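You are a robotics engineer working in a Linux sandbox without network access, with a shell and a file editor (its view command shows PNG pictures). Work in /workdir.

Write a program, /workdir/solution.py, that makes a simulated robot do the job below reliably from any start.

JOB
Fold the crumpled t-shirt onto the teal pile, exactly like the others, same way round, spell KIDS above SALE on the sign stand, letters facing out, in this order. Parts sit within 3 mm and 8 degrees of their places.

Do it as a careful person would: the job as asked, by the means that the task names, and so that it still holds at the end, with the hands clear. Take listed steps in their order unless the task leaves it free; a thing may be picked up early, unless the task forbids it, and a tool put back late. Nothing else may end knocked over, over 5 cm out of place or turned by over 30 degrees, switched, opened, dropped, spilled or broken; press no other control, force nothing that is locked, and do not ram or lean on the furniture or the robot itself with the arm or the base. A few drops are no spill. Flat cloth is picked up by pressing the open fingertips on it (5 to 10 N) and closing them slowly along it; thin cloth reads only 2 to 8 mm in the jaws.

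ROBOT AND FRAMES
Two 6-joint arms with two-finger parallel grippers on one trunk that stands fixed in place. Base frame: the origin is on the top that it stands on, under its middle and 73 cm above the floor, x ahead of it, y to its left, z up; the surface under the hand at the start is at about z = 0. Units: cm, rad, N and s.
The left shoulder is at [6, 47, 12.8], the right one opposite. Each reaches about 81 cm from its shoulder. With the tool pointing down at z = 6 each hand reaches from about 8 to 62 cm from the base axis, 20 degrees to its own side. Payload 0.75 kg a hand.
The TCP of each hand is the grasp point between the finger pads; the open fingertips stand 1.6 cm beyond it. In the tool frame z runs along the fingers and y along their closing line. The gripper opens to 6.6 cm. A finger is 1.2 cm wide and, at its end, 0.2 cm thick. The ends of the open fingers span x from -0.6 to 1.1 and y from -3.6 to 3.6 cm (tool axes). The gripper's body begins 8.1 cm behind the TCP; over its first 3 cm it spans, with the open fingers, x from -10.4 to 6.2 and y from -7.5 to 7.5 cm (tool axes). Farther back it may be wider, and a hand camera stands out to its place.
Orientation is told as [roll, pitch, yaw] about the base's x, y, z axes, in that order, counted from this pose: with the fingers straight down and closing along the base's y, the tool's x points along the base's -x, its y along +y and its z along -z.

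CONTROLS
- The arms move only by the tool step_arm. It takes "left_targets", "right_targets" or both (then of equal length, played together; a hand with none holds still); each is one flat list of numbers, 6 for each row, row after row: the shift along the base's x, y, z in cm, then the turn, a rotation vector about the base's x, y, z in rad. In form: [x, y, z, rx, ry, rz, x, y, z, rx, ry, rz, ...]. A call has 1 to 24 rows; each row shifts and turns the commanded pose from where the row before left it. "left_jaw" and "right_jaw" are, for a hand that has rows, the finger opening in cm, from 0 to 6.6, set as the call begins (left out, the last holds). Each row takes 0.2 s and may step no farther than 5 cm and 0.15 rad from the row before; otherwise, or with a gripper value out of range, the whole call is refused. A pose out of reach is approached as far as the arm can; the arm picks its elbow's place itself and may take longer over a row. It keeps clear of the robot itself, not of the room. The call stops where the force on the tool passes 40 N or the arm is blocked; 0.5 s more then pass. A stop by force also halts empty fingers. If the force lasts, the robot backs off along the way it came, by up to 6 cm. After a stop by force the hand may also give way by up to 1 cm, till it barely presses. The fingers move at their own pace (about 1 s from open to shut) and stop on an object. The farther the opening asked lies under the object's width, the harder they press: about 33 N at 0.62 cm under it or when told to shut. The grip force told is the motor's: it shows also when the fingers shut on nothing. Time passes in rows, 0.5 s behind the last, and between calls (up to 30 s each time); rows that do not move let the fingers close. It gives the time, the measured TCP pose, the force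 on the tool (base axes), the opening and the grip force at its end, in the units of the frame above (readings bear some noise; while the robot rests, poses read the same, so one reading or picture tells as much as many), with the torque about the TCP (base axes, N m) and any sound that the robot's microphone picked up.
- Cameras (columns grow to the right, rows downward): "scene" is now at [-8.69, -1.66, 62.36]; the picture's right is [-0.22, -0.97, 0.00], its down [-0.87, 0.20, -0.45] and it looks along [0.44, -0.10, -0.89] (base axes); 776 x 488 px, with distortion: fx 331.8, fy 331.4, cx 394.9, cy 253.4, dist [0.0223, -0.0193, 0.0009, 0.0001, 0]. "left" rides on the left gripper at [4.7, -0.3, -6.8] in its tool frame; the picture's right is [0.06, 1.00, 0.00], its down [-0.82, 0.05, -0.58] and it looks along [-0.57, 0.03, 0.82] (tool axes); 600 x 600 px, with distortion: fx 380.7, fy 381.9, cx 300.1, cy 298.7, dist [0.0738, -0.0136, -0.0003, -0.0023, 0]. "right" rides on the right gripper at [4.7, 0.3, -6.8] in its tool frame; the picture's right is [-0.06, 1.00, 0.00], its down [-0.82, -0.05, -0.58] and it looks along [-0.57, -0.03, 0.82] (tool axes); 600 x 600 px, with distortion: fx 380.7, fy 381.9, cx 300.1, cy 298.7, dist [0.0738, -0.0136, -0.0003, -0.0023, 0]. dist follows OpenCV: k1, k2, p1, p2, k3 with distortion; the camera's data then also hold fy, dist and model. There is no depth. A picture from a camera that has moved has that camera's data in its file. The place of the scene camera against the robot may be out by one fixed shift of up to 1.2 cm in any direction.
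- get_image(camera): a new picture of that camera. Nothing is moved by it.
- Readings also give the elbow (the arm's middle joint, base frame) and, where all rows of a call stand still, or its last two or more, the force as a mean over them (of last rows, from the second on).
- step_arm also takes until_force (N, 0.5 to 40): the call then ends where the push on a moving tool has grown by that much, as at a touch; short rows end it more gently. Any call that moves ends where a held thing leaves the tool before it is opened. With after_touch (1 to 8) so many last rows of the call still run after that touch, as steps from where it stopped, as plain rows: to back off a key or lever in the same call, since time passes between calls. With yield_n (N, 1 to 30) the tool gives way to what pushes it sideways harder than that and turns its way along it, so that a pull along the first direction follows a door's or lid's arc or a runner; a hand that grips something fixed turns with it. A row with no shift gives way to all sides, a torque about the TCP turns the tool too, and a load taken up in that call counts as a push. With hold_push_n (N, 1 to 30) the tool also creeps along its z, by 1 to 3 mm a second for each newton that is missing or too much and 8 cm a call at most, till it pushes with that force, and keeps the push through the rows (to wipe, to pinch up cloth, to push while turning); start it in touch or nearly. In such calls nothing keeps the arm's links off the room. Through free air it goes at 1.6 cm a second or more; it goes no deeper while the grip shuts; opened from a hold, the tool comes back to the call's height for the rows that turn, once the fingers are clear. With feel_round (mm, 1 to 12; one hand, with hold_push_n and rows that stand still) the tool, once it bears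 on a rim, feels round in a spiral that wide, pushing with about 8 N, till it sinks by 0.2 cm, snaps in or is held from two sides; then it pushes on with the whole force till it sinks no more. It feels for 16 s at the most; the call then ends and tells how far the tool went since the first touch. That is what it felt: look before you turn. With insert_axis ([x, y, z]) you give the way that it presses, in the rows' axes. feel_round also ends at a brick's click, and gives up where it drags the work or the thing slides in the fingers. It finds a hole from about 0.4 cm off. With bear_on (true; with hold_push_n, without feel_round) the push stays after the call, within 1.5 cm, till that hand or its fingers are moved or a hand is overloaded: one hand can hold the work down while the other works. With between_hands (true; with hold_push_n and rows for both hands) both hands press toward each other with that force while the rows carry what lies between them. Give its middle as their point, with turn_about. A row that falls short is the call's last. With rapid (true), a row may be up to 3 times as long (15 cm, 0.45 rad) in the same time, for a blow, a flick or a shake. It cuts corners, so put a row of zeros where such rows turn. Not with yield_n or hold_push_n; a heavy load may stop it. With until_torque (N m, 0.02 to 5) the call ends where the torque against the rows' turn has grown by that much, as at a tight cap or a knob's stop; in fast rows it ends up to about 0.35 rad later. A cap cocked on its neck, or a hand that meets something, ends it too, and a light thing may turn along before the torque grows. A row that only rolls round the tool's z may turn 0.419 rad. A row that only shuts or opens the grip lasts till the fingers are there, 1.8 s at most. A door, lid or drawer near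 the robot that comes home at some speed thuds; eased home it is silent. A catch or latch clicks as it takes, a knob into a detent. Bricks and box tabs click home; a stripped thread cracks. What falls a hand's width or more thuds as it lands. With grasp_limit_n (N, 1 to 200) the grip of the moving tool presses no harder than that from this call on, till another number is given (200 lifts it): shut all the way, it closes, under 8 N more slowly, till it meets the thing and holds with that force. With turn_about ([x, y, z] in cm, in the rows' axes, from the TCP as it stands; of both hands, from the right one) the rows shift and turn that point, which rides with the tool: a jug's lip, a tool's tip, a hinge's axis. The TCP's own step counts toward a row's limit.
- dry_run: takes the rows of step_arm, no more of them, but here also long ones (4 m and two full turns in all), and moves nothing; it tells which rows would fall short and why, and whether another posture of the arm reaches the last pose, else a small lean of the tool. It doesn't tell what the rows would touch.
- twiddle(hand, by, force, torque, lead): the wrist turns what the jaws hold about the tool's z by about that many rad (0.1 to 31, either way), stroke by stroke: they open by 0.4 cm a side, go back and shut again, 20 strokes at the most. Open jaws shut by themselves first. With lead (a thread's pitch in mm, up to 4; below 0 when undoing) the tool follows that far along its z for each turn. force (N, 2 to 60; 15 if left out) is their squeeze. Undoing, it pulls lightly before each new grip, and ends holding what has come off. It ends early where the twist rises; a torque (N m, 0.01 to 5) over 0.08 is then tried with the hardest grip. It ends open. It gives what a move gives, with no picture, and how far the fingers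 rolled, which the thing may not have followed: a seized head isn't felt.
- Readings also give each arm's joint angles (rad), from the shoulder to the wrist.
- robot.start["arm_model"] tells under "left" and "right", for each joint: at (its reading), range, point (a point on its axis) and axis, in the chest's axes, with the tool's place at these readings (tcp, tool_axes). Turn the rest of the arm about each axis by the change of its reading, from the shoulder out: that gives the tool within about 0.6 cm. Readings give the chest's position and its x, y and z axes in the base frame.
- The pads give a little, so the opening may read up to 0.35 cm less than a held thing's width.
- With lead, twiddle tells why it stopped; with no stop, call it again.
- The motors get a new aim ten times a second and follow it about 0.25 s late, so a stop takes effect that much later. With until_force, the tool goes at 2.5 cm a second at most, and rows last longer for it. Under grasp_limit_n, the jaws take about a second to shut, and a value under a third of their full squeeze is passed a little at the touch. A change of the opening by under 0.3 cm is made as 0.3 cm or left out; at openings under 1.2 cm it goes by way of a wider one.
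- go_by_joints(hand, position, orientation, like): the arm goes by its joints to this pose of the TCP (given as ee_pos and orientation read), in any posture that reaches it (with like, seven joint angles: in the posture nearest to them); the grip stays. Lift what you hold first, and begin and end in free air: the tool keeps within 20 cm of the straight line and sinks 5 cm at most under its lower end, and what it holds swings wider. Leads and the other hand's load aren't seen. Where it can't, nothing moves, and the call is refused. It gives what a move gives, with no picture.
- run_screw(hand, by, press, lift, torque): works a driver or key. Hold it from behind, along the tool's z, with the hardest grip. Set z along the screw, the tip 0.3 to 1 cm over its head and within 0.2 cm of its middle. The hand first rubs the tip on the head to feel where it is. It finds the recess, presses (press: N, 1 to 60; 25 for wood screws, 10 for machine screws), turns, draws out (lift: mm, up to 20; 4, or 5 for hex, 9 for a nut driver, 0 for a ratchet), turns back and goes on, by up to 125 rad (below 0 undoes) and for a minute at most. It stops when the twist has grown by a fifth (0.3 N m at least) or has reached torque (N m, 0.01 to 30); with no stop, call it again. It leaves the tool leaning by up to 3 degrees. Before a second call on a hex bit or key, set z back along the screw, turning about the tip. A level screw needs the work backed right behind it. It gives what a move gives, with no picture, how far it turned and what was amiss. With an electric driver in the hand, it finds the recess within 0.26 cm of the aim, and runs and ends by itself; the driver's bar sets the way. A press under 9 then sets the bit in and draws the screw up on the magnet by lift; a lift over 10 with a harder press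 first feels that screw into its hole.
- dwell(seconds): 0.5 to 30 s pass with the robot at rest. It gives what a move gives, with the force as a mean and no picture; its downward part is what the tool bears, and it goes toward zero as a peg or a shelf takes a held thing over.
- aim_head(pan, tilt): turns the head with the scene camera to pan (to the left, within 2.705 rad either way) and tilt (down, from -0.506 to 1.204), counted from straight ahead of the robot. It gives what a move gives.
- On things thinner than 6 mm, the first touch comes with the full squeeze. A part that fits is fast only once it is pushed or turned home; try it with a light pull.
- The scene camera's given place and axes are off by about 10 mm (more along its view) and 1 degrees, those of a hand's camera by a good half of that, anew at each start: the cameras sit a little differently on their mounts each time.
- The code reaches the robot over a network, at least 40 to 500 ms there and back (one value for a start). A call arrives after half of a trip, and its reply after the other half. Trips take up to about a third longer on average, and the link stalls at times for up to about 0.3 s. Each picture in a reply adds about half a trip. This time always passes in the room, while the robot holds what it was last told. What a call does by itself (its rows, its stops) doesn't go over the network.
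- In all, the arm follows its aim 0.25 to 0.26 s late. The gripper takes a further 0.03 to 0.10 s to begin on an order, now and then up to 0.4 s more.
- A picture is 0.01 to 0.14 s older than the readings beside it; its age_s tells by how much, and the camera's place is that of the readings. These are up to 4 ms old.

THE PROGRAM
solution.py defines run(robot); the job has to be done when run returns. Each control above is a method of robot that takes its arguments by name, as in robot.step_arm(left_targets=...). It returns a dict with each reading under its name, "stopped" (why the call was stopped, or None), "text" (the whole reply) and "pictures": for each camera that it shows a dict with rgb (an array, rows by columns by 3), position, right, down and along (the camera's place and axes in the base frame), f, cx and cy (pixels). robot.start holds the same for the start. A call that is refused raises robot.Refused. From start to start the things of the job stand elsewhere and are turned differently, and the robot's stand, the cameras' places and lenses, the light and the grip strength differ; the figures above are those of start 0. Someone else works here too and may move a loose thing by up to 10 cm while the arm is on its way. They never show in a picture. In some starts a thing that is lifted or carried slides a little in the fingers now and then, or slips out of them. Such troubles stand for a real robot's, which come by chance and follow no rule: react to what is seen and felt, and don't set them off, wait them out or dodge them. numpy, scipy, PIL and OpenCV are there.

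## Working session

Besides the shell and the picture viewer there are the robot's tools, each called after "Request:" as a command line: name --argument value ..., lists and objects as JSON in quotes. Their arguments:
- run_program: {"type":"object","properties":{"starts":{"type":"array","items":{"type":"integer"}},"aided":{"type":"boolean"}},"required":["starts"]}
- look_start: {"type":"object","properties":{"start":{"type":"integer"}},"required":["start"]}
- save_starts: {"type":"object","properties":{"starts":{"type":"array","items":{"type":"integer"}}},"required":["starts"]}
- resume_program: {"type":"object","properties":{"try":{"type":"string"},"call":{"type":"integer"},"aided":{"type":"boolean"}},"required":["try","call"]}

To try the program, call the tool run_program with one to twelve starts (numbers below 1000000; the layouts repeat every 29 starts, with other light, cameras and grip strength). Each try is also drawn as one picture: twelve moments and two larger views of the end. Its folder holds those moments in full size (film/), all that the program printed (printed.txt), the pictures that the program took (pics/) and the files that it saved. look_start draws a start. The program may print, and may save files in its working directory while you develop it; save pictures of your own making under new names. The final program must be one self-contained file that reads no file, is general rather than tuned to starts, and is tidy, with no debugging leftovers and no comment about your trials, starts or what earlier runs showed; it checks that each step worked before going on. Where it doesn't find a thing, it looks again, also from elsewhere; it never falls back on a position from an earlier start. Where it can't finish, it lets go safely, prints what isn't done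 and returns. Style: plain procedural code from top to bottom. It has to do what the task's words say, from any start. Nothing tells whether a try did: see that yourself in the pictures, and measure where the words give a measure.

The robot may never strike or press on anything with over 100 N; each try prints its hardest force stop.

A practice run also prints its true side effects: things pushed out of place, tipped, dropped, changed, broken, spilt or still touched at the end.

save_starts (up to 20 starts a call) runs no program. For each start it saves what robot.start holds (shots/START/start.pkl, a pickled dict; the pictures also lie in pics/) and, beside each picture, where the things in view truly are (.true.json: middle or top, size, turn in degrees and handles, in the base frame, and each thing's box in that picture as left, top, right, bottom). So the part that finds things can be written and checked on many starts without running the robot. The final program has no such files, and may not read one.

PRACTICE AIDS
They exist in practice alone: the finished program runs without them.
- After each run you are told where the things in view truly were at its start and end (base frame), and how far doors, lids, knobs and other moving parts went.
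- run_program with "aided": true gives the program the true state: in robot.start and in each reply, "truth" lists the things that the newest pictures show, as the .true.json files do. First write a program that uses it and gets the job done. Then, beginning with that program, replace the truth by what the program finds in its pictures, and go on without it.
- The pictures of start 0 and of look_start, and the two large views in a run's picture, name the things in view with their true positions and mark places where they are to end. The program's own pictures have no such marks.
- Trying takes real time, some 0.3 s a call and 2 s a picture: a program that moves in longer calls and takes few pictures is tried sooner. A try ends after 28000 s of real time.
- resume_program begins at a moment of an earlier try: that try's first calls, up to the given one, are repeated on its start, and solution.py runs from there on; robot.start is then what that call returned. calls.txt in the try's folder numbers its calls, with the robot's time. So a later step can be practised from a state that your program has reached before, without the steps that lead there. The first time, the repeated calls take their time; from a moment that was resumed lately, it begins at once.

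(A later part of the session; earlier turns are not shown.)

```bash
cd /workdir && ls . src dev tmp && wc -l src/* && cat src/a_motion.py src/b_see.py
```

```text
.:
__pycache__
build.sh
dev
pics
runs
shots
solution.py
src
start0
tmp

dev:
e1.py
e10.py
e11.py
e12.py
e13.py
e14.py
e15.py
e16.py
e17.py
e18.py
e19.py
e2.py
e20.py
e21.py
e22.py
e3.py
e4.py
e5.py
e6.py
e7.py
e8.py
e9.py
g1.py
lib0.py
lib1.py
lib2.py
p0.py
p1.py
p2.py
p3.py
p4.py
p5.py
r1.py
shim.py
st20.py
st3.py
x1.py
x2.py
x3.py
x4.py
x5.py
x6.py
x7.py
xl.py

src:
a_motion.py
b_see.py
c_things.py
d_stand.py
e_spread.py
f_fold.py

tmp:
cl.py
common.py
dev.py
dry.py
fake.py
fit0.py
fit1.py
fits.pkl
lg.sh
m.png
m0.png
m1.png
m2.png
m3.png
m4.png
mont.py
nips.py
raw.py
show.py
stack.py
t.py
t2.py
top.py
tops.py
tops2.py
topz.py
  218 src/a_motion.py
  134 src/b_see.py
  153 src/c_things.py
   59 src/d_stand.py
  263 src/e_spread.py
  174 src/f_fold.py
 1001 total
import itertools
import re
import cv2
import numpy as np
from scipy.ndimage import binary_fill_holes, gaussian_filter1d
from scipy.optimize import least_squares, minimize
from scipy.spatial.transform import Rotation as Rot

# Lengths are in cm and angles in rad. A pose is (x, y, z, roll, lean x, lean y): the roll about
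# a thing's own z, and the way in which its underside leans from straight down. A hand's fingers
# point along its own -z and close along its y, and its camera rides on its -x side.
LEFT, RIGHT = HANDS = ('left', 'right')
SIDE = {LEFT: 1, RIGHT: -1}
OTHER = {LEFT: RIGHT, RIGHT: LEFT}
SHOULDER = {h: np.array([6., 47. * SIDE[h], 12.8]) for h in HANDS}
PI = np.pi
OPEN = 6.6
S = {}


class Trouble(Exception):
    """A step has not worked."""


# ---------------------------------------------------------------- geometry

def wrap(angle, period=2 * PI):
    return (angle + period / 2) % period - period / 2


def unit(angle):
    return np.array([np.cos(angle), np.sin(angle)])


def bearing(v):
    return np.arctan2(v[1], v[0])


def turned(points, angle):
    return np.asarray(points, float) @ np.array([unit(angle), unit(angle + PI / 2)])


def norm(v):
    return np.linalg.norm(v, axis=-1)


def attitude(pose):
    return Rot.from_rotvec([pose[5], -pose[4], 0]) * Rot.from_euler('z', pose[3])


def pose_of(point, turn, near):
    down = turn.apply([0, 0, -1])
    lean = unit(bearing(down)) * np.arccos(np.clip(-down[2], -1, 1))
    roll = (attitude([0, 0, 0, 0, *lean]).inv() * turn).as_rotvec()[2]
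    return np.r_[point, near + wrap(roll - near), lean]


def upright(x, y, z, roll):
    return np.array([x, y, z, roll, 0, 0], float)


def placed(points, pose):
    """Points of a thing's own frame, in the base frame."""
    return np.asarray(points, float) @ attitude(pose).as_matrix().T + pose[:3]


def local(points, pose):
    return (np.asarray(points, float) - pose[:3]) @ attitude(pose).as_matrix()


def shifted(pose, point, roll=0):
    return np.r_[placed(point, pose), pose[3] + roll, pose[4:]]


# ---------------------------------------------------------------- moving the arms

def azimuth(hand, point):
    return bearing(np.asarray(point[:2]) - SHOULDER[hand][:2])


def roll_for(hand, point, closing):
    """The roll nearest to the arm's own at which the fingers close along a bearing."""
    return azimuth(hand, point) + wrap(closing - PI / 2 - azimuth(hand, point), PI)


def measured(hand):
    point = S['reading'][hand + '_ee_pos']
    near = S['aim'][hand][3] if hand in S['aim'] else azimuth(hand, point)
    return pose_of(point, Rot.from_euler('xyz', S['reading'][hand + '_orientation']), near)


def width(hand):
    return S['reading'][hand + '_width']


def pointing(lean):
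    angle = norm(lean)[..., None]
    return np.concatenate([lean * np.sinc(angle / PI), -np.cos(angle)], -1)


def within_reach(hand, point, leans):
    """Which leans the arm can take at a point, clear of the trunk and with its elbow kept in."""
    fingers = pointing(leans)
    wrist = point - 20 * fingers - SHOULDER[hand]
    span, way = norm(wrist), np.arctan2(wrist[:, 1], wrist[:, 0])
    slope = np.arcsin(wrist[:, 2] / span) + np.arccos(np.minimum((span ** 2 + 30.6 ** 2 - 30 ** 2) / (61.2 * span), 1))
    elbow = 30.6 * np.c_[np.cos(slope) * np.cos(way), np.cos(slope) * np.sin(way), np.sin(slope)]
    forearm = (wrist - elbow) / 30
    under = np.cross(np.c_[-np.sin(way), np.cos(way), 0 * way], forearm)
    return ((span > 14) & (span < np.interp(point[2], (10, 45), (58.5, 54))) & (wrist[:, 0] > 1.8 + .235 * abs(wrist[:, 1]))
            & (slope > .2) & (elbow[:, 1] + SHOULDER[hand][1] > min(-49, point[1]))
            & ((forearm * fingers).sum(1) > np.cos(2.11)) & ((under * fingers).sum(1) > .1))


def reachable(hand, pose):
    """The pose with the nearest lean that the arm can take."""
    if within_reach(hand, pose[:3], pose[None, 4:])[0]:
        return pose
    lean = pose[4:]
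    for span in (2.2, .2, .03):
        leans = lean + np.mgrid[-1:1:61j, -1:1:61j].reshape(2, -1).T * span
        leans = leans[within_reach(hand, pose[:3], leans)]
        if len(leans):
            lean = leans[norm(leans - pose[4:]).argmin()]
    return np.r_[pose[:4], lean]


def tip_at(hand, pose):
    """The pose that brings the fingertips, rather than the TCP, to a place."""
    pose = np.array(pose, float)
    return np.r_[pose[:3] - 1.6 * pointing(reachable(hand, pose)[4:]), pose[3:]]


def fingertip(hand):
    return placed([0, 0, -1.6], measured(hand))


def rows_of(track):
    axes = Rot.concatenate([attitude(pose) for pose in track])
    return np.c_[np.diff(track[:, :3], axis=0), (axes[1:] * axes[:-1].inv()).as_rotvec()]


def plan(ways, step):
    """Cuts each hand's way into poses one row apart, the hands keeping in time."""
    tracks = {h: S['aim'][h][None] for h in ways}
    for goals in zip(*ways.values()):
        legs = {}
        for h, goal in zip(ways, goals):
            start = tracks[h][-1]
            end = reachable(h, np.r_[goal, [start[3], 0, 0][len(goal) - 3:]].astype(float))
            legs[h] = np.linspace(start, end, 2 + int(max(norm(end[:3] - start[:3]) / 4, norm(end[3:] - start[3:]) / .3)))
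        marks = np.linspace(0, 1, max(len(leg) for leg in legs.values()))
        for h, leg in legs.items():
            legs[h] = np.array([reachable(h, p) if 0 < m < 1 else p for m, p in zip(marks, np.linspace(leg[0], leg[-1], len(marks)))])
        effort = [np.maximum(norm(d[:, :3]) / step, (abs(d[:, 3]) ** 2 + norm(d[:, 4:]) ** 2) ** .5 / .135)
                  for d in (np.diff(leg, axis=0) for leg in legs.values())]
        clock = np.r_[0, np.cumsum(np.max(effort, 0) + 1e-6)]
        for count in range(int(np.ceil(clock[-1] - .001)) or 1, 400):
            ticks = np.linspace(0, clock[-1], count + 1)
            cut = {h: np.array([np.interp(ticks, clock, column) for column in leg.T]).T for h, leg in legs.items()}
            if all(norm(rows_of(c)[:, 3:]).max() < .149 for c in cut.values()):
                break
        tracks = {h: np.r_[tracks[h], cut[h][1:]] for h in ways}
    return tracks


def send(rows, jaw=None, **options):
    for h in rows:
        options[h + '_targets'] = [float(v) for v in np.ravel(rows[h])]
        if jaw is not None:
            options[h + '_jaw'] = jaw
    S['reading'] = S['robot'].step_arm(**options)
    return S['reading']


def follow(ways, step=4.5, jaw=None, detours=5, **options):
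    """Takes the hands through their poses. False where they were stopped or fell short."""
    tracks = plan(ways, step)
    last = len(next(iter(tracks.values()))) - 1
    for first in range(0, last, 24):
        reply = send({h: rows_of(tracks[h][first:first + 25]) for h in ways}, jaw, **options)
        short = re.search(r'as far as the arm can: row (\d+)', reply['text'])
        if reply['stopped'] or short:
            S['aim'].update({h: measured(h) for h in ways})
            done = first + int(short[1]) if short else last
            if reply['stopped'] or done >= last or not detours:
                return False
            rest = {h: tracks[h][min(done + 2, last):] for h in ways}
            return follow(rest, 4.99, jaw, detours - 1, **options)
    S['aim'].update({h: tracks[h][-1] for h in ways})
    return True


def move(hand, *poses, **options):
    return follow({hand: poses}, **options)


def hold(hands, rows=1, jaw=None, **options):
    return send({h: np.zeros((rows, 6)) for h in hands}, jaw, **options)


def settle(hands, within=.3, tries=2):
    """Makes up for the sag and the friction of the joints."""
    for _ in range(tries):
        miss = {h: np.clip(S['aim'][h][:3] - measured(h)[:3], -2.5, 2.5) for h in hands}
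        if max(norm(m) for m in miss.values()) > within:
            send({h: np.r_[miss[h], 0, 0, 0] for h in hands})


def rise(hands, height, **options):
    return follow({h: [S['aim'][h] + [0, 0, max(0, height - S['aim'][h][2]), 0, 0, 0]] for h in hands}, **options)


def park(hands=HANDS):
    """Takes the hands out of the head camera's view of the table."""
    if min(S['aim'][h][2] for h in hands) < 15:
        rise(hands, 16)
    follow({h: [(24, 44 * SIDE[h], 32, 0)] for h in hands})


# ---------------------------------------------------------------- pictures

def look(camera):
    view = dict(S['robot'].get_image(camera=camera)['pictures'][camera])
    view['at'] = np.array(view['position'], float)
    view['axes'] = np.array([view['right'], view['down'], view['along']], float)
    return corrected(view, S['fix'].get(camera, np.zeros(6)))


def corrected(view, fix):
    """The view with its camera shifted and turned, both in the camera's own axes."""
    return dict(view, at=view['at'] + fix[:3] @ view['axes'], axes=Rot.from_rotvec(fix[3:]).as_matrix() @ view['axes'])


def project(view, points):
    local = (np.asarray(points, float) - view['at']) @ view['axes'].T
    x, y = (local[..., i] / np.maximum(local[..., 2], .1) for i in (0, 1))
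    k1, k2, p1, p2, _ = view.get('dist', np.zeros(5))
    r2 = np.minimum(x * x + y * y, 2.5)
    radial = 1 + k1 * r2 + k2 * r2 * r2
    u = x * radial + 2 * p1 * x * y + p2 * (r2 + 2 * x * x)
    v = y * radial + p1 * (r2 + 2 * y * y) + 2 * p2 * x * y
    return np.stack([view['f'] * u + view['cx'], view.get('fy', view['f']) * v + view['cy']], -1)


def level_grid(xs, ys, z, cell):
    x, y = np.meshgrid(np.arange(*xs, cell), np.arange(*ys, cell), indexing='ij')
    return np.stack([x, y, np.full_like(x, z)], -1)


def sample(view, grid, image=None):
    """What the picture shows at a grid of points."""
    pixels = project(view, grid).astype(np.float32)
    image = np.asarray(view['rgb'] if image is None else image, np.float32)
    return cv2.remap(image, pixels[..., 0], pixels[..., 1], cv2.INTER_LINEAR)


def tinted(view, grid=None):
    """Red, green and blue as shares of the table's own, in the picture or at a grid of points."""
    rgb = np.asarray(view['rgb'], np.float32) if grid is None else sample(view, grid)
    return np.moveaxis(rgb / S['table'], -1, 0)


def blobs(mask, least=1):
    """The connected parts of a mask, the largest first."""
    count, labels, stats, _ = cv2.connectedComponentsWithStats(mask.astype(np.uint8))
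    return [labels == i for i in 1 + np.argsort(-stats[1:, 4]) if stats[i, 4] >= least]


def corners(box):
    return np.array(list(itertools.product(*box)), float)


def cover(view, shapes, margin=0):
    """The part of the picture that some convex shapes take up, each given by its corners."""
    mask = np.zeros(view['rgb'].shape[:2], np.uint8)
    for shape in shapes:
        cv2.fillConvexPoly(mask, cv2.convexHull(project(view, shape).astype(np.int32)), 1)
    return cv2.dilate(mask, np.ones((2 * margin + 1,) * 2)) > 0


def finger_shapes(hand):
    gap = width(hand) / 2
    finger = np.r_[corners([(-.5, .5), (gap, gap + .2), (-1.6,)]), corners([(-2.5, 4), (gap, gap + 3), (4,)])]
    return [placed(finger * [1, side, 1], measured(hand)) for side in (1, -1)]


# ---------------------------------------------------------------- setting the cameras right

def camera_fix(view, marks, doubt, noise):
    """The shift and turn of a camera that bring known points onto their pixels."""
    def misses(fix):
        seen = project(corrected(view, fix), [point for point, _ in marks]) - [pixel for _, pixel in marks]
        return np.r_[seen.ravel() / noise, fix / doubt]
    return least_squares(misses, np.zeros(6), loss='soft_l1', f_scale=1.5).x


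def fingertip_mark(view, empty, pose):
    """Where the tip of a shut hand shows to the head, found against a picture without the hand."""
    tip = placed([0, 0, -1.6], pose)
    guess = project(view, tip)
    ahead = guess - project(view, pose[:3])
    green, before = tinted(view)[1], tinted(empty)[1]
    spots = np.argwhere(cv2.blur(1. * ((green < .62 * before) & (green < .5)), (2, 2)) > .7)[:, ::-1] - .5
    spots = spots[norm(spots - guess) < 28]
    if len(spots) < 20:
        return None
    ahead = ahead / norm(ahead)
    reach = spots @ ahead
    pixel = spots[reach > reach.max() - 5].mean(0)
    pixel = pixel + (reach.max() + .5 - pixel @ ahead) * ahead
    return (tip, pixel) if norm(pixel - guess) < 22 else None


def own_fingertip_marks(hand, view):
    """Where the corners of the open fingertips show to the hand's own camera, over the bare table."""
    grey = cv2.GaussianBlur(view['rgb'].mean(2), (0, 0), .8)
    marks = []
    for side in (1, -1):
        tip = np.array([0, side * width(hand) / 2, -1.6])
        middle, inward, near = project(view, placed([tip, tip - [0, side, 0], tip - [1, 0, 0]], measured(hand)))
        inward, near = ((p - middle) / norm(p - middle) for p in (inward, near))
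        left, top = middle.astype(int) - 60
        patch = grey[top:top + 120, left:left + 120]
        spots = np.argwhere(blobs(patch < np.percentile(patch, [2, 70]).mean())[0])[:, ::-1] + [left, top]
        for x, way in ((-.5, near + .9 * inward), (.5, inward - .2 * near)):
            reach = spots @ way
            marks.append((placed(tip + [x, 0, 0], measured(hand)), spots[reach > reach.max() - .7].mean(0)))
    return marks


def calibrate():
    """Sets all three cameras right by where they see the fingertips."""
    S['robot'].aim_head(pan=0, tilt=.95)
    park()
    empty = look('scene')
    S['table'] = np.median(sample(empty, level_grid((10, 60), (-20, 20), 0, 1)), (0, 1))
    marks = []
    for x, y, z, back, inward in ((12, 20, 17, .8, .2), (36, 12, 17, 0, .6), (52, 9, 7, 0, .6)):
        for height in sorted({17, z}, reverse=True):
            follow({h: [(x, y * SIDE[h], height, 0, -back, -inward * SIDE[h])] for h in HANDS}, jaw=0)
        view = look('scene')
        marks += filter(None, [fingertip_mark(view, empty, measured(h)) for h in HANDS])
    if len(marks) < 3:
        raise Trouble('the head camera does not see the hands')
    S['fix']['scene'] = camera_fix(empty, marks, [.9, .9, 1.3, .015, .015, .015], 2)
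    follow({h: [(50, 12 * SIDE[h], 8, 0)] for h in HANDS}, jaw=OPEN)
    hold(HANDS, 2, OPEN)
    for hand in HANDS:
        view = look(hand)
        S['fix'][hand] = camera_fix(view, own_fingertip_marks(hand, view), [.5, .5, .6, .008, .008, .008], 1)
    park()
```

```bash
cd /workdir && cat src/c_things.py src/d_stand.py
```

```text
# ---------------------------------------------------------------- finding rigid things

# A solid is a list of boxes, each given by its spans in x, y and z. The stand and the blocks
# face their own +y, and the pile has its collars toward its own +x.
PITCH = 3.2
TIERS = ((-2.8, 4.6), (2.8, .8))
STAND_OUTLINE = [((-6.8, 6.8), (-4.5, 4.5), (0, .8))] + [((-6.8, 6.8), (y - 1.8, y + 1.8), (0, z + .7)) for y, z in TIERS]
STAND = (STAND_OUTLINE[:1] + [((-6.8, 6.8), (-4.5, -1.1), (.8, 4.6))]
         + [((-6.8, 6.8), (y + dy - .25, y + dy + .25), (z, z + .7)) for y, z in TIERS for dy in (-1.55, 1.55)]
         + [((x - .3, x + .3), (y - 1.3, y + 1.3), (z, z + .44)) for y, z in TIERS for x in np.arange(-2, 3) * PITCH])
PILE = [((-11.2, 9.9), (-9.2, 9.2), (0, 4))]
PILE_TOP = 4.2


def fit_outline(view, mask, solid, guess):
    """The pose on the table at which a solid's outline covers a mask best, and how well it does."""
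    corner = np.array([columns.min(), rows.min()]) - 30
    patch = np.pad(mask, 30)[rows.min():rows.max() + 61, columns.min():columns.max() + 61]
    shapes = np.array([corners(box) for box in solid])

    def misfit(place):
        drawn = np.zeros(patch.shape, np.uint8)
        for pixels in project(view, placed(shapes, upright(*place[:2], 0, place[2]))):
            cv2.fillConvexPoly(drawn, cv2.convexHull(((pixels - corner) * 16).astype(np.int32)), 255, cv2.LINE_AA, 4)
        drawn = drawn / 255
        return 1 - drawn[patch].sum() / (patch.sum() + drawn[~patch].sum())

    simplex = np.array(guess) + np.r_[np.zeros((1, 3)), np.diag([1.2, 1.2, .2])]
    best = minimize(misfit, guess, method='Nelder-Mead', options=dict(initial_simplex=simplex, xatol=.02, fatol=.001))
    return upright(*best.x[:2], 0, wrap(best.x[2])), 1 - best.fun


def visible_edges(solid, eye):
    """Points along those edges of a solid that an eye sees, and the edges' directions."""
    low, high = np.moveaxis(np.array(solid, float), -1, 0)
    points, ways = [], []
    for box in solid:
        for a, b in itertools.combinations(corners(box), 2):
            if np.count_nonzero(a - b) == 1:
                count = max(1, int(norm(b - a) / .25))
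                points += list(np.linspace(a, b, 2 * count + 1)[1::2])
                ways += count * [(b - a) / norm(b - a)]
    points, ways = np.array(points)[:, None], np.array(ways)[:, None]
    beside = [points + .02 * (i * np.roll(ways, 1, 2) + j * np.roll(ways, 2, 2)) for i in (-1, 1) for j in (-1, 1)]
    sharp = sum(((p > low) & (p < high)).all(2).any(1) for p in beside) % 2 == 1
    enter, leave = np.sort([(bound - points) / (eye - points + 1e-9) for bound in (low + .01, high - .01)], 0)
    keep = sharp & ~(leave.min(2) > np.maximum(enter.max(2), 0)).any(1)
    return points[keep, 0], ways[keep, 0]


def edge_picture(view, hidden=()):
    """Brightness and tint, left blank where other things stand in front."""
    red, green, blue = np.moveaxis(np.log(view['rgb'].astype(np.float32) + 15), -1, 0)
    picture = np.dstack([cv2.GaussianBlur(green, (0, 0), .9), cv2.GaussianBlur(2 * red - green - blue, (0, 0), 1.3)])
    picture[cover(view, hidden, 5)] = np.nan
    return picture


def fit_edges(view, picture, solid, guess, doubt):
    """The pose near a guess at which a solid's edges lie best on a picture's, and how well they do."""
    points, ways = visible_edges(solid, local(view['at'], guess))
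    offsets, each = np.arange(-70., 71), np.arange(len(points))
    change, seeds = np.zeros(6), np.random.default_rng(0).normal(size=(600, 6)) * [1.3, 1.3, 1, 1, 1, 1]
    for blurs in ((4, 4, 3, 3, 2, 2, 1.5), (2, 1.5, 1.5, 1, 1, 1)):
        pose = guess + change * doubt
        pixels = project(view, placed(points, pose))
        along = project(view, placed(points + .1 * ways, pose)) - pixels
        normals = along[:, ::-1] * [1, -1] / norm(along)[:, None]
        slopes = np.transpose([((project(view, placed(points, pose + d / 10)) - pixels) * normals).sum(1) * 10 for d in np.diag(doubt)])
        lines = (pixels[:, None] + offsets[:, None] * normals[:, None]).astype(np.float32)
        shades = cv2.remap(picture, lines[..., 0], lines[..., 1], cv2.INTER_LINEAR, borderValue=(np.nan,) * 2)
        steps = norm(np.gradient(shades, axis=1))
        crest = (steps > np.roll(steps, 1, 1)) & (steps >= np.roll(steps, -1, 1))
        edges = np.where(crest, steps ** 2 / (steps ** 2 + .03 ** 2), np.where(np.isnan(steps), .08, 0))
        for blur in blurs:
            weights, sums = (gaussian_filter1d(e, blur, axis=1) * blur * 2.5 for e in (edges * crest, edges * crest * offsets))
            spots = np.clip(np.rint(seeds @ slopes.T) + 70, 0, 140).astype(int)
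            firmness = weights[each, spots] @ (slopes[:, :, None] * slopes[:, None]).reshape(-1, 36)
            pulls = sums[each, spots] @ slopes - 4 * blur ** 2 * change
            seeds = np.linalg.solve(firmness.reshape(-1, 6, 6) + 4 * blur ** 2 * np.eye(6), pulls[..., None])[..., 0]
        scores = (gaussian_filter1d(edges, 1.5, axis=1) * 3.76)[each, spots].sum(1) - ((seeds + change) ** 2).sum(1)
        change = change + seeds[scores.argmax()]
        seeds = np.random.default_rng(0).normal(size=(200, 6)) * .25
    seen = ~np.isnan(steps[:, 70])
    return guess + change * doubt, (scores.max() - .3 * (~seen).sum()) / max(seen.sum(), 40)


def table_blobs(view, mask, areas):
    """The parts of a mask that lie over the table and have a fitting size, each with its middle."""
    grid = level_grid((2, 58), (-30, 66), 2.5, .5)
    for blob in map(binary_fill_holes, blobs(cv2.medianBlur(mask.astype(np.uint8), 5), 400)):
        cells = grid[sample(view, grid, blob) > .5]
        if areas[0] < len(cells) / 4 < areas[1]:
            yield blob, cells.mean(0)[:2]


def teal(red, green, blue):
    return (red < .8 * green) & (blue < 1.19 * green) & (blue > .93 * green) & (green > .15)


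def see_stand(view):
    red, green, _ = tinted(view)
    fits = [fit_outline(view, blob, STAND_OUTLINE, (*middle, turn))
            for blob, middle in table_blobs(view, (green < .58) & (red > 1.1 * green), (90, 240))
            for turn in np.arange(8) * PI / 4]
    pose, match = max(fits, key=lambda fit: fit[1], default=(None, 0))
    return pose if match > .8 else None


def stand_from_above(hand, guess):
    """The stand's pose as a hand's camera sees it, with all of it in view."""
    view = look(hand)
    picture = edge_picture(view, finger_shapes(hand))
    fits = [fit_edges(view, picture, STAND, shifted(guess, [x, y, 0]), np.array([.7, .7, .5, .06, .05, .05]))
            for x in (-2.4, 0, 2.4) for y in (-2.4, 0, 2.4)]
    best = max(fits, key=lambda fit: fit[1])[0]
    # The pockets repeat, so the edges also fit one pocket along; there the outline takes in bright table.
    poses = [shifted(best, [x, 0, 0]) for x in (0, -PITCH, PITCH)]
    shades = [picture[cover(view, [placed(corners(box), pose) for box in STAND_OUTLINE]), 0] for pose in poses]
    best = poses[np.argmax([np.nansum(np.nanmedian(shades[0]) + .35 - shade) for shade in shades])]
    return fit_edges(view, picture, STAND, best, np.array([.4, .4, .5, .03, .04, .04]))


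def see_pile(view, least_y=30):
    fits = [fit_outline(view, blob, PILE, (*middle, 0))
            for blob, middle in table_blobs(view, teal(*tinted(view)), (380, 750)) if middle[1] > least_y]
    pose, match = max(fits, key=lambda fit: fit[1], default=(None, 0))
    return pose if match > .75 else None


def see_tray(view):
    """The tray's outline on the table."""
    grid = level_grid((8, 58), (-62, 0), 1, .5)
    red, green, blue = tinted(view, grid)
    trays = blobs(cv2.medianBlur(np.uint8((blue > 1.2 * green) & (red < .9 * green) & (green > .15)), 3), 300)
    return cv2.boxPoints(cv2.minAreaRect(grid[trays[0], :2].astype(np.float32))) if trays else None


def find(see, name):
    """Looks for a thing with the head, if need be with the hands away and the head turned."""
    for pan in (0, 0, .25, -.25):
        if pan:
            S['robot'].aim_head(pan=pan, tilt=.95)
        thing = see(look('scene'))
        if pan:
            S['robot'].aim_head(pan=0, tilt=.95)
        if thing is not None:
            return thing
        park()
    raise Trouble('cannot find ' + name)


# ---------------------------------------------------------------- moving the stand

STAND_GRIP = np.array([0, -2.8, 4.3])
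STAND_ASIDE = upright(9.2, 26.5, 0, PI / 2)


def grip_stand(stand, goal):
    """Takes the stand by its upper tier. Gives the hand's roll against the stand."""
    turns = [(half, *(wrap(p[3] + half - azimuth(LEFT, p)) for p in (stand, goal))) for half in (0, PI)]
    half, twist, _ = min(turns, key=lambda turn: max(abs(turn[1]), abs(turn[2])))
    roll = azimuth(LEFT, stand) + twist
    above = shifted(upright(*stand[:3], roll), [-2.5, 0, 18])
    rise([LEFT], 18)
    move(LEFT, above, jaw=5.6)
    stand, match = stand_from_above(LEFT, stand)
    for attempt in range(5):
        if match < .55:
            raise Trouble('the hand does not see the stand')
        hover = shifted(stand, STAND_GRIP + [0, 0, 4])
        hover[3] = roll + wrap(stand[3] + half - roll)
        if attempt and norm(hover[:2] - measured(LEFT)[:2]) < .25:
            break
        move(LEFT, hover, step=3)
        settle([LEFT], .15)
        view = look(LEFT)
        stand, match = fit_edges(view, edge_picture(view, finger_shapes(LEFT)), STAND, stand, np.array([.7, .7, .4, .03, .02, .02]))
    if not move(LEFT, S['aim'][LEFT] - [0, 0, 4, 0, 0, 0], step=1, until_force=20):
        raise Trouble('the fingers do not go down beside the stand')
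    hold([LEFT], 1, 0)
    print('grip', stand, match, width(LEFT)) #dbg
    if abs(width(LEFT) - 3.5) > .4:
        raise Trouble('the stand is not in the grip')
    return half


def carry_stand(goal, by, lift):
    """Sets the stand down at a goal, turning it at a place where there is room."""
    up = np.array([0, 0, lift, 0, 0, 0])
    for _ in range(5):
        stand = find(see_stand, 'the stand')
        if norm((stand - goal)[:2]) < 3.2 and abs(wrap(stand[3] - goal[3])) < .25:
            return stand
        try:
            half = grip_stand(stand, goal)
            start = S['aim'][LEFT]
            end = np.r_[placed(STAND_GRIP, goal)[:2], start[2:]]
            end[3] = azimuth(LEFT, end) + wrap(goal[3] + half - azimuth(LEFT, end))
            move(LEFT, start + up, np.r_[by, start[2:]] + up, np.r_[by, end[2:]] + up, end + up, step=2.5)
            if width(LEFT) > 2:
                settle([LEFT])
                move(LEFT, np.r_[S['aim'][LEFT][:2], start[2] - .1, S['aim'][LEFT][3:]], step=1.2)
        except Trouble as trouble:
            print(trouble)
        hold([LEFT], 1, 5.6)
        rise([LEFT], 14, step=3)
        park([LEFT])
    raise Trouble('the stand cannot be moved')
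```

```bash
cd /workdir && cat src/e_spread.py
```

```text
# ---------------------------------------------------------------- handling cloth

MAT = level_grid((2, 66), (-36, 38), .3, .25)
BODY = 31.3


def shirt_cells():
    """The points of the table that the shirt covers, as the head sees it."""
    view = look('scene')
    pile = cover(view, [placed(corners(PILE[0]) * 1.15, S['pile'])])
    mask = cv2.medianBlur(np.uint8(teal(*tinted(view, MAT)) & (sample(view, MAT, pile) < .5)), 3)
    parts = blobs(cv2.morphologyEx(mask, cv2.MORPH_CLOSE, np.ones((5, 5))), 800)
    if not parts:
        raise Trouble('the shirt is not in sight')
    return MAT[binary_fill_holes(parts[0]), :2]


def curtain(x, half, heights):
    """An upright grid across the lane, for looking at hanging cloth."""
    return np.roll(level_grid((S['lane'] - half, S['lane'] + half), heights, x, .25), 1, -1)


def print_shows(grid):
    red, green, blue = tinted(look('scene'), grid)
    cloth = binary_fill_holes(cv2.morphologyEx(np.uint8(teal(red, green, blue)), cv2.MORPH_CLOSE, np.ones((5, 5))))
    return np.count_nonzero(cloth & (red > .85 * green) & (green > .25)) > 130


def own_cells(cells, frame):
    return turned(cells - frame[:2], -frame[3])


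def outline(own, side, x, reach=1.):
    """How far the cloth stands out to one side, at a place along it."""
    return np.max(side * own[abs(own[:, 0] - x) < reach, 1], initial=0)


def tip_toward(cells, way, size=3.):
    """The middle of the bit of cloth that stands out farthest along a bearing."""
    tip = cells[(cells @ unit(way)).argmax()]
    return cells[norm(cells - tip) < size].mean(0)


def over_spot(hand, spot, height):
    """The pose that points at a spot on the table, leaning only so that both fingertips still touch."""
    leans = spot[4:] + np.outer(sorted(np.linspace(-.9, .9, 37), key=abs), unit(spot[3]))
    lean = leans[within_reach(hand, spot[:3] + [0, 0, height], leans).argmax()]
    fingers = pointing(lean)
    return np.r_[spot[:3] + fingers * height / fingers[2], spot[3], lean]


def nip(spots, jaw=5.5, above=10, slides=None):
    """Presses the open fingertips on the cloth and closes them along it. Gives the hands that have no hold."""
    hands = list(spots)
    lows = {h: over_spot(h, spots[h], 3.4) for h in hands}
    follow({h: [lows[h] + [0, 0, above - 3.4, 0, 0, 0]] for h in hands}, jaw=jaw)
    follow({h: [lows[h]] for h in hands}, step=2.5)
    if S['reading']['stopped']:
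        return hands
    settle(hands, tries=1)
    hold(hands, 6, hold_push_n=4)
    show('down', *hands) #dbg
    slides = {h: np.r_[slides[h] if slides else (0, 0), 0, 0, 0, 0] for h in hands}
    send({h: np.outer([.4, .3, .3, 0, 0], slides[h]) for h in hands}, 0, hold_push_n=4)
    S['aim'].update({h: measured(h) - [0, 0, .5, 0, 0, 0] for h in hands})
    show('nip', *hands) #dbg
    return [h for h in hands if width(h) < .12]


def carry(ways, **options):
    """Moves hands that hold cloth."""
    follow(ways, **options)
    if S['reading']['stopped'] or min(width(h) for h in ways) < .07:
        raise Trouble('the cloth has slipped')


def let_go(hands, jaw=5.5):
    hold(hands, 1, jaw)
    follow({h: [S['aim'][h] + [0, 0, max(0, 16 - S['aim'][h][2]), 0, 0, 0]] for h in hands})
    park(hands)


def drop():
    """Puts down whatever cloth the hands still hold, and takes them away."""
    for hand in HANDS:
        if .07 < width(hand) < 2 and S['aim'][hand][2] > 12:
            move(hand, (32, S['lane'] + 11 * SIDE[hand], 12, azimuth(hand, (32, 0))))
    let_go(HANDS)


def abreast(points, apart, rolls, inward=0):
    """Ways for both hands' fingertips, side by side, through points given by x and z, or also by y and a turn."""
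    ways = {h: [] for h in HANDS}
    for point, (h, roll) in itertools.product(points, zip(HANDS, rolls)):
        x, z, y, turn = (*point, S['lane'], 0)[:4]
        outward = SIDE[h] * unit(PI / 2 + turn)
        at = outward * apart / 2 + (x, y)
        roll = azimuth(h, at) + np.clip(roll + turn - azimuth(h, at), -2.5, 2.5)
        ways[h].append(tip_at(h, (*at, z, roll, *(-inward * outward))))
    return ways


def stretch(x, z, apart, most, rolls):
    """Draws the hands apart till the cloth no longer sags between them. Gives their distance."""
    for _ in range(3):
        carry(abreast([(x, z)], apart, rolls))
        middle = (fingertip(LEFT) + fingertip(RIGHT)) / 2
        grid = curtain(middle[0], apart / 4, (middle[2] - 20, middle[2]))
        cloth = cv2.medianBlur(np.uint8(teal(*tinted(look('scene'), grid))), 5)
        sag = middle[2] - np.percentile((cloth * grid[..., 2]).max(1), 20)
        slack = min(most, np.hypot(apart, 2 * sag)) - apart
        print('sag', apart, norm(fingertip(LEFT) - fingertip(RIGHT)), sag, slack) #dbg
        apart += slack
        if slack < 1.2:
            break
    return apart


# ---------------------------------------------------------------- spreading the shirt

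def take_tip(hand, choose, above=10):
    """Nips the place that is chosen from the shirt's outline."""
    for attempt in range(4):
        spot = choose(shirt_cells(), 3. + attempt)
        if not nip({hand: upright(*spot, 0, azimuth(hand, spot) + (0, .6, -.6, 0)[attempt])}, above=above):
            return
        let_go([hand])
    raise Trouble('the cloth cannot be picked up')


def trail(hand):
    """Hangs the shirt from one hand and draws it out. Gives the chooser of the tip that hung lowest."""
    side = SIDE[hand]
    end = 26 if hand == LEFT else S['lane'] - 25
    carry({hand: [(*S['aim'][hand][:2], 14), (38, 3 * side, 53, -.9 * side), (26, end - 12 * side, 27, -1.1 * side), (18, end, 14, -1.1 * side)]})
    grip = S['aim'][hand][:2]
    return lambda cells, size: tip_toward(cells, bearing(cells[norm(cells - grip).argmax()] - grip), size)


def lay_toward():
    """Hangs the shirt between the hands and draws it onto the table, toward the robot."""
    apart = np.clip(norm(fingertip(LEFT) - fingertip(RIGHT)), 20, 43)
    carry({h: [(*S['aim'][h][:2], 13)] for h in HANDS})
    apart = stretch(40, 40, apart, 45, (0, 0))
    carry(abreast([(54, 40), (49, 30), (20, 2.2)], apart, (0, 0), .5), step=4)


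def find_hem(cells):
    """The middle and the outward bearing of the hem, if it lies open."""
    found = []
    for way in np.radians(np.arange(-180, 180, 2)):
        own = turned(cells, -way)
        edge = np.percentile(own[:, 0], 99)
        strip = own[own[:, 0] > edge - 17, 1]
        middle = np.median(strip)
        filled = np.sign(BODY / 2 - abs(strip - middle)).sum() / (16 * 17 * BODY)
        found.append((filled, turned([edge + .3, middle], way), way))
    filled, middle, way = max(found, key=lambda hem: hem[0])
    print('hem', middle, way, filled) #dbg
    return (middle, way) if filled > .955 else None


def bare_hem():
    """From any heap: gets the shirt by two tips that leave its hem lying open, and lets go."""
    hand = LEFT
    take_tip(hand, lambda cells, size: tip_toward(cells, 2.4, size), above=14)
    for turn in range(4):
        choose = trail(hand)
        keep = turn > 0 and norm(choose(shirt_cells(), 3) - S['aim'][hand][:2]) > 25
        if not keep:
            let_go([hand])
        hand = OTHER[hand]
        take_tip(hand, choose)
        if keep:
            break
    else:
        raise Trouble('the shirt does not hang out')
    changes = []
    while True:
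        lay_toward()
        cells = shirt_cells()
        if find_hem(cells) or len(changes) == 5:
            break
        hand = LEFT if tip_toward(cells, 0)[1] > S['lane'] else RIGHT
        hand = OTHER[hand] if changes[-2:] == [hand, hand] else hand
        changes.append(hand)
        let_go([hand])
        take_tip(hand, lambda cells, size: tip_toward(cells[cells[:, 0] > cells[:, 0].max() - 7], .6 * SIDE[hand], size))
    let_go(HANDS)


def lay_by_hem(cells, middle, way, inset):
    """Lifts the shirt by its hem's corners and lays it on its front, still held. False if it has only been turned toward that."""
    along = min((way + PI / 2, way - PI / 2), key=lambda a: max(norm(middle + SIDE[h] * 14 * unit(a) - SHOULDER[h][:2]) for h in HANDS))
    ends = cells[norm(cells - middle) < 21]
    spots = {}
    for h in HANDS:
        outward, sideways = unit(way), SIDE[h] * unit(along)
        near = cells[norm(cells - ends[(ends @ (outward + sideways)).argmax()]) < 5]
        spot = outward * (np.percentile(near @ outward, 85) - inset) + sideways * (np.percentile(near @ sideways, 85) - inset)
        spots[h] = upright(*spot, 0, roll_for(h, spot, along))
    if nip(spots, 4.5):
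        raise Trouble('the hem cannot be picked up')
    turn = wrap(along - PI / 2)
    rolls = [spots[h][3] - turn for h in HANDS]
    x, y = middle - 6 * unit(way)
    carry(abreast([(x, 13, y, turn), (36, 31, S['lane'], turn / 2)], 26.5, rolls))
    apart = stretch(34, 45.5, 26.5, 30, rolls) + .7
    if print_shows(curtain(34, 12, (4, 34))):
        carry(abreast([(35, 45, 6, -PI / 4)] + [(34, z, y, -PI / 2) for z, y in ((41, 13), (15, 15), (7, 4), (2, -14))], apart, rolls))
        return False
    carry(abreast([(11, 46)], apart, rolls))
    carry(abreast([(17, 41), (44, 10), (51, 4), (56.5, 1.6)], apart, rolls), step=4.9)
    return True


def neck_of(own):
    """The two points of the neck, on cloth that lies along its frame's x."""
    return np.array([tip_toward(own[abs(own[:, 1] - 5.5 * side) < 4], PI, 1) - [.5, 0] for side in (1, -1)])


def spread_pose():
    """The frame, from the neck toward the hem, and the length of a shirt that lies spread with its hem held; None if it does not."""
    cells = shirt_cells()
    frame = upright(*(fingertip(LEFT) + fingertip(RIGHT))[:2] / 2 + [1.2, 0], 0, 0)
    own, xs = own_cells(cells, frame), np.arange(-22, -4.)
    slope, offset = np.polyfit(xs, [(outline(own, 1, x) - outline(own, -1, x)) / 2 for x in xs], 1)
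    hem = shifted(frame, [0, offset, 0], slope)
    tips = neck_of(own_cells(cells, hem))
    neck = placed([*tips.mean(0), 0], hem)
    frame, length = upright(*neck, bearing(hem[:3] - neck)), norm(hem[:3] - neck)
    own = own_cells(cells, frame)
    body = min(outline(own, side, x) for side in (1, -1) for x in np.arange(8, length - 5))
    sleeves = [outline(own, side, 14) for side in (1, -1)]
    print('pose', frame[:4], 'length', length, 'body', body, 'sleeves', *sleeves, 'tips', *tips) #dbg
    if abs(frame[3]) < .2 and 41.3 < length < 46 and body > 13.5 and min(sleeves) > 16.8 and np.ptp(tips[:, 0]) < 2.5 and not print_shows(MAT):
        return frame, length


def spread_shirt():
    """Gets the shirt lying flat on its front, with its hem away from the robot and in both hands."""
    tries = 0
    for _ in range(20):
        cells = shirt_cells()
        hem = find_hem(cells)
        try:
            if not hem or tries > 4:
                tries = 0
                bare_hem()
                continue
            tries += 1
            if lay_by_hem(cells, *hem, 1 + .15 * tries):
                tries += 1
                found = spread_pose()
                if found:
                    return found
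            let_go(HANDS, 4)
        except Trouble as trouble:
            print(trouble)
            drop()
    raise Trouble('the shirt cannot be spread')
```

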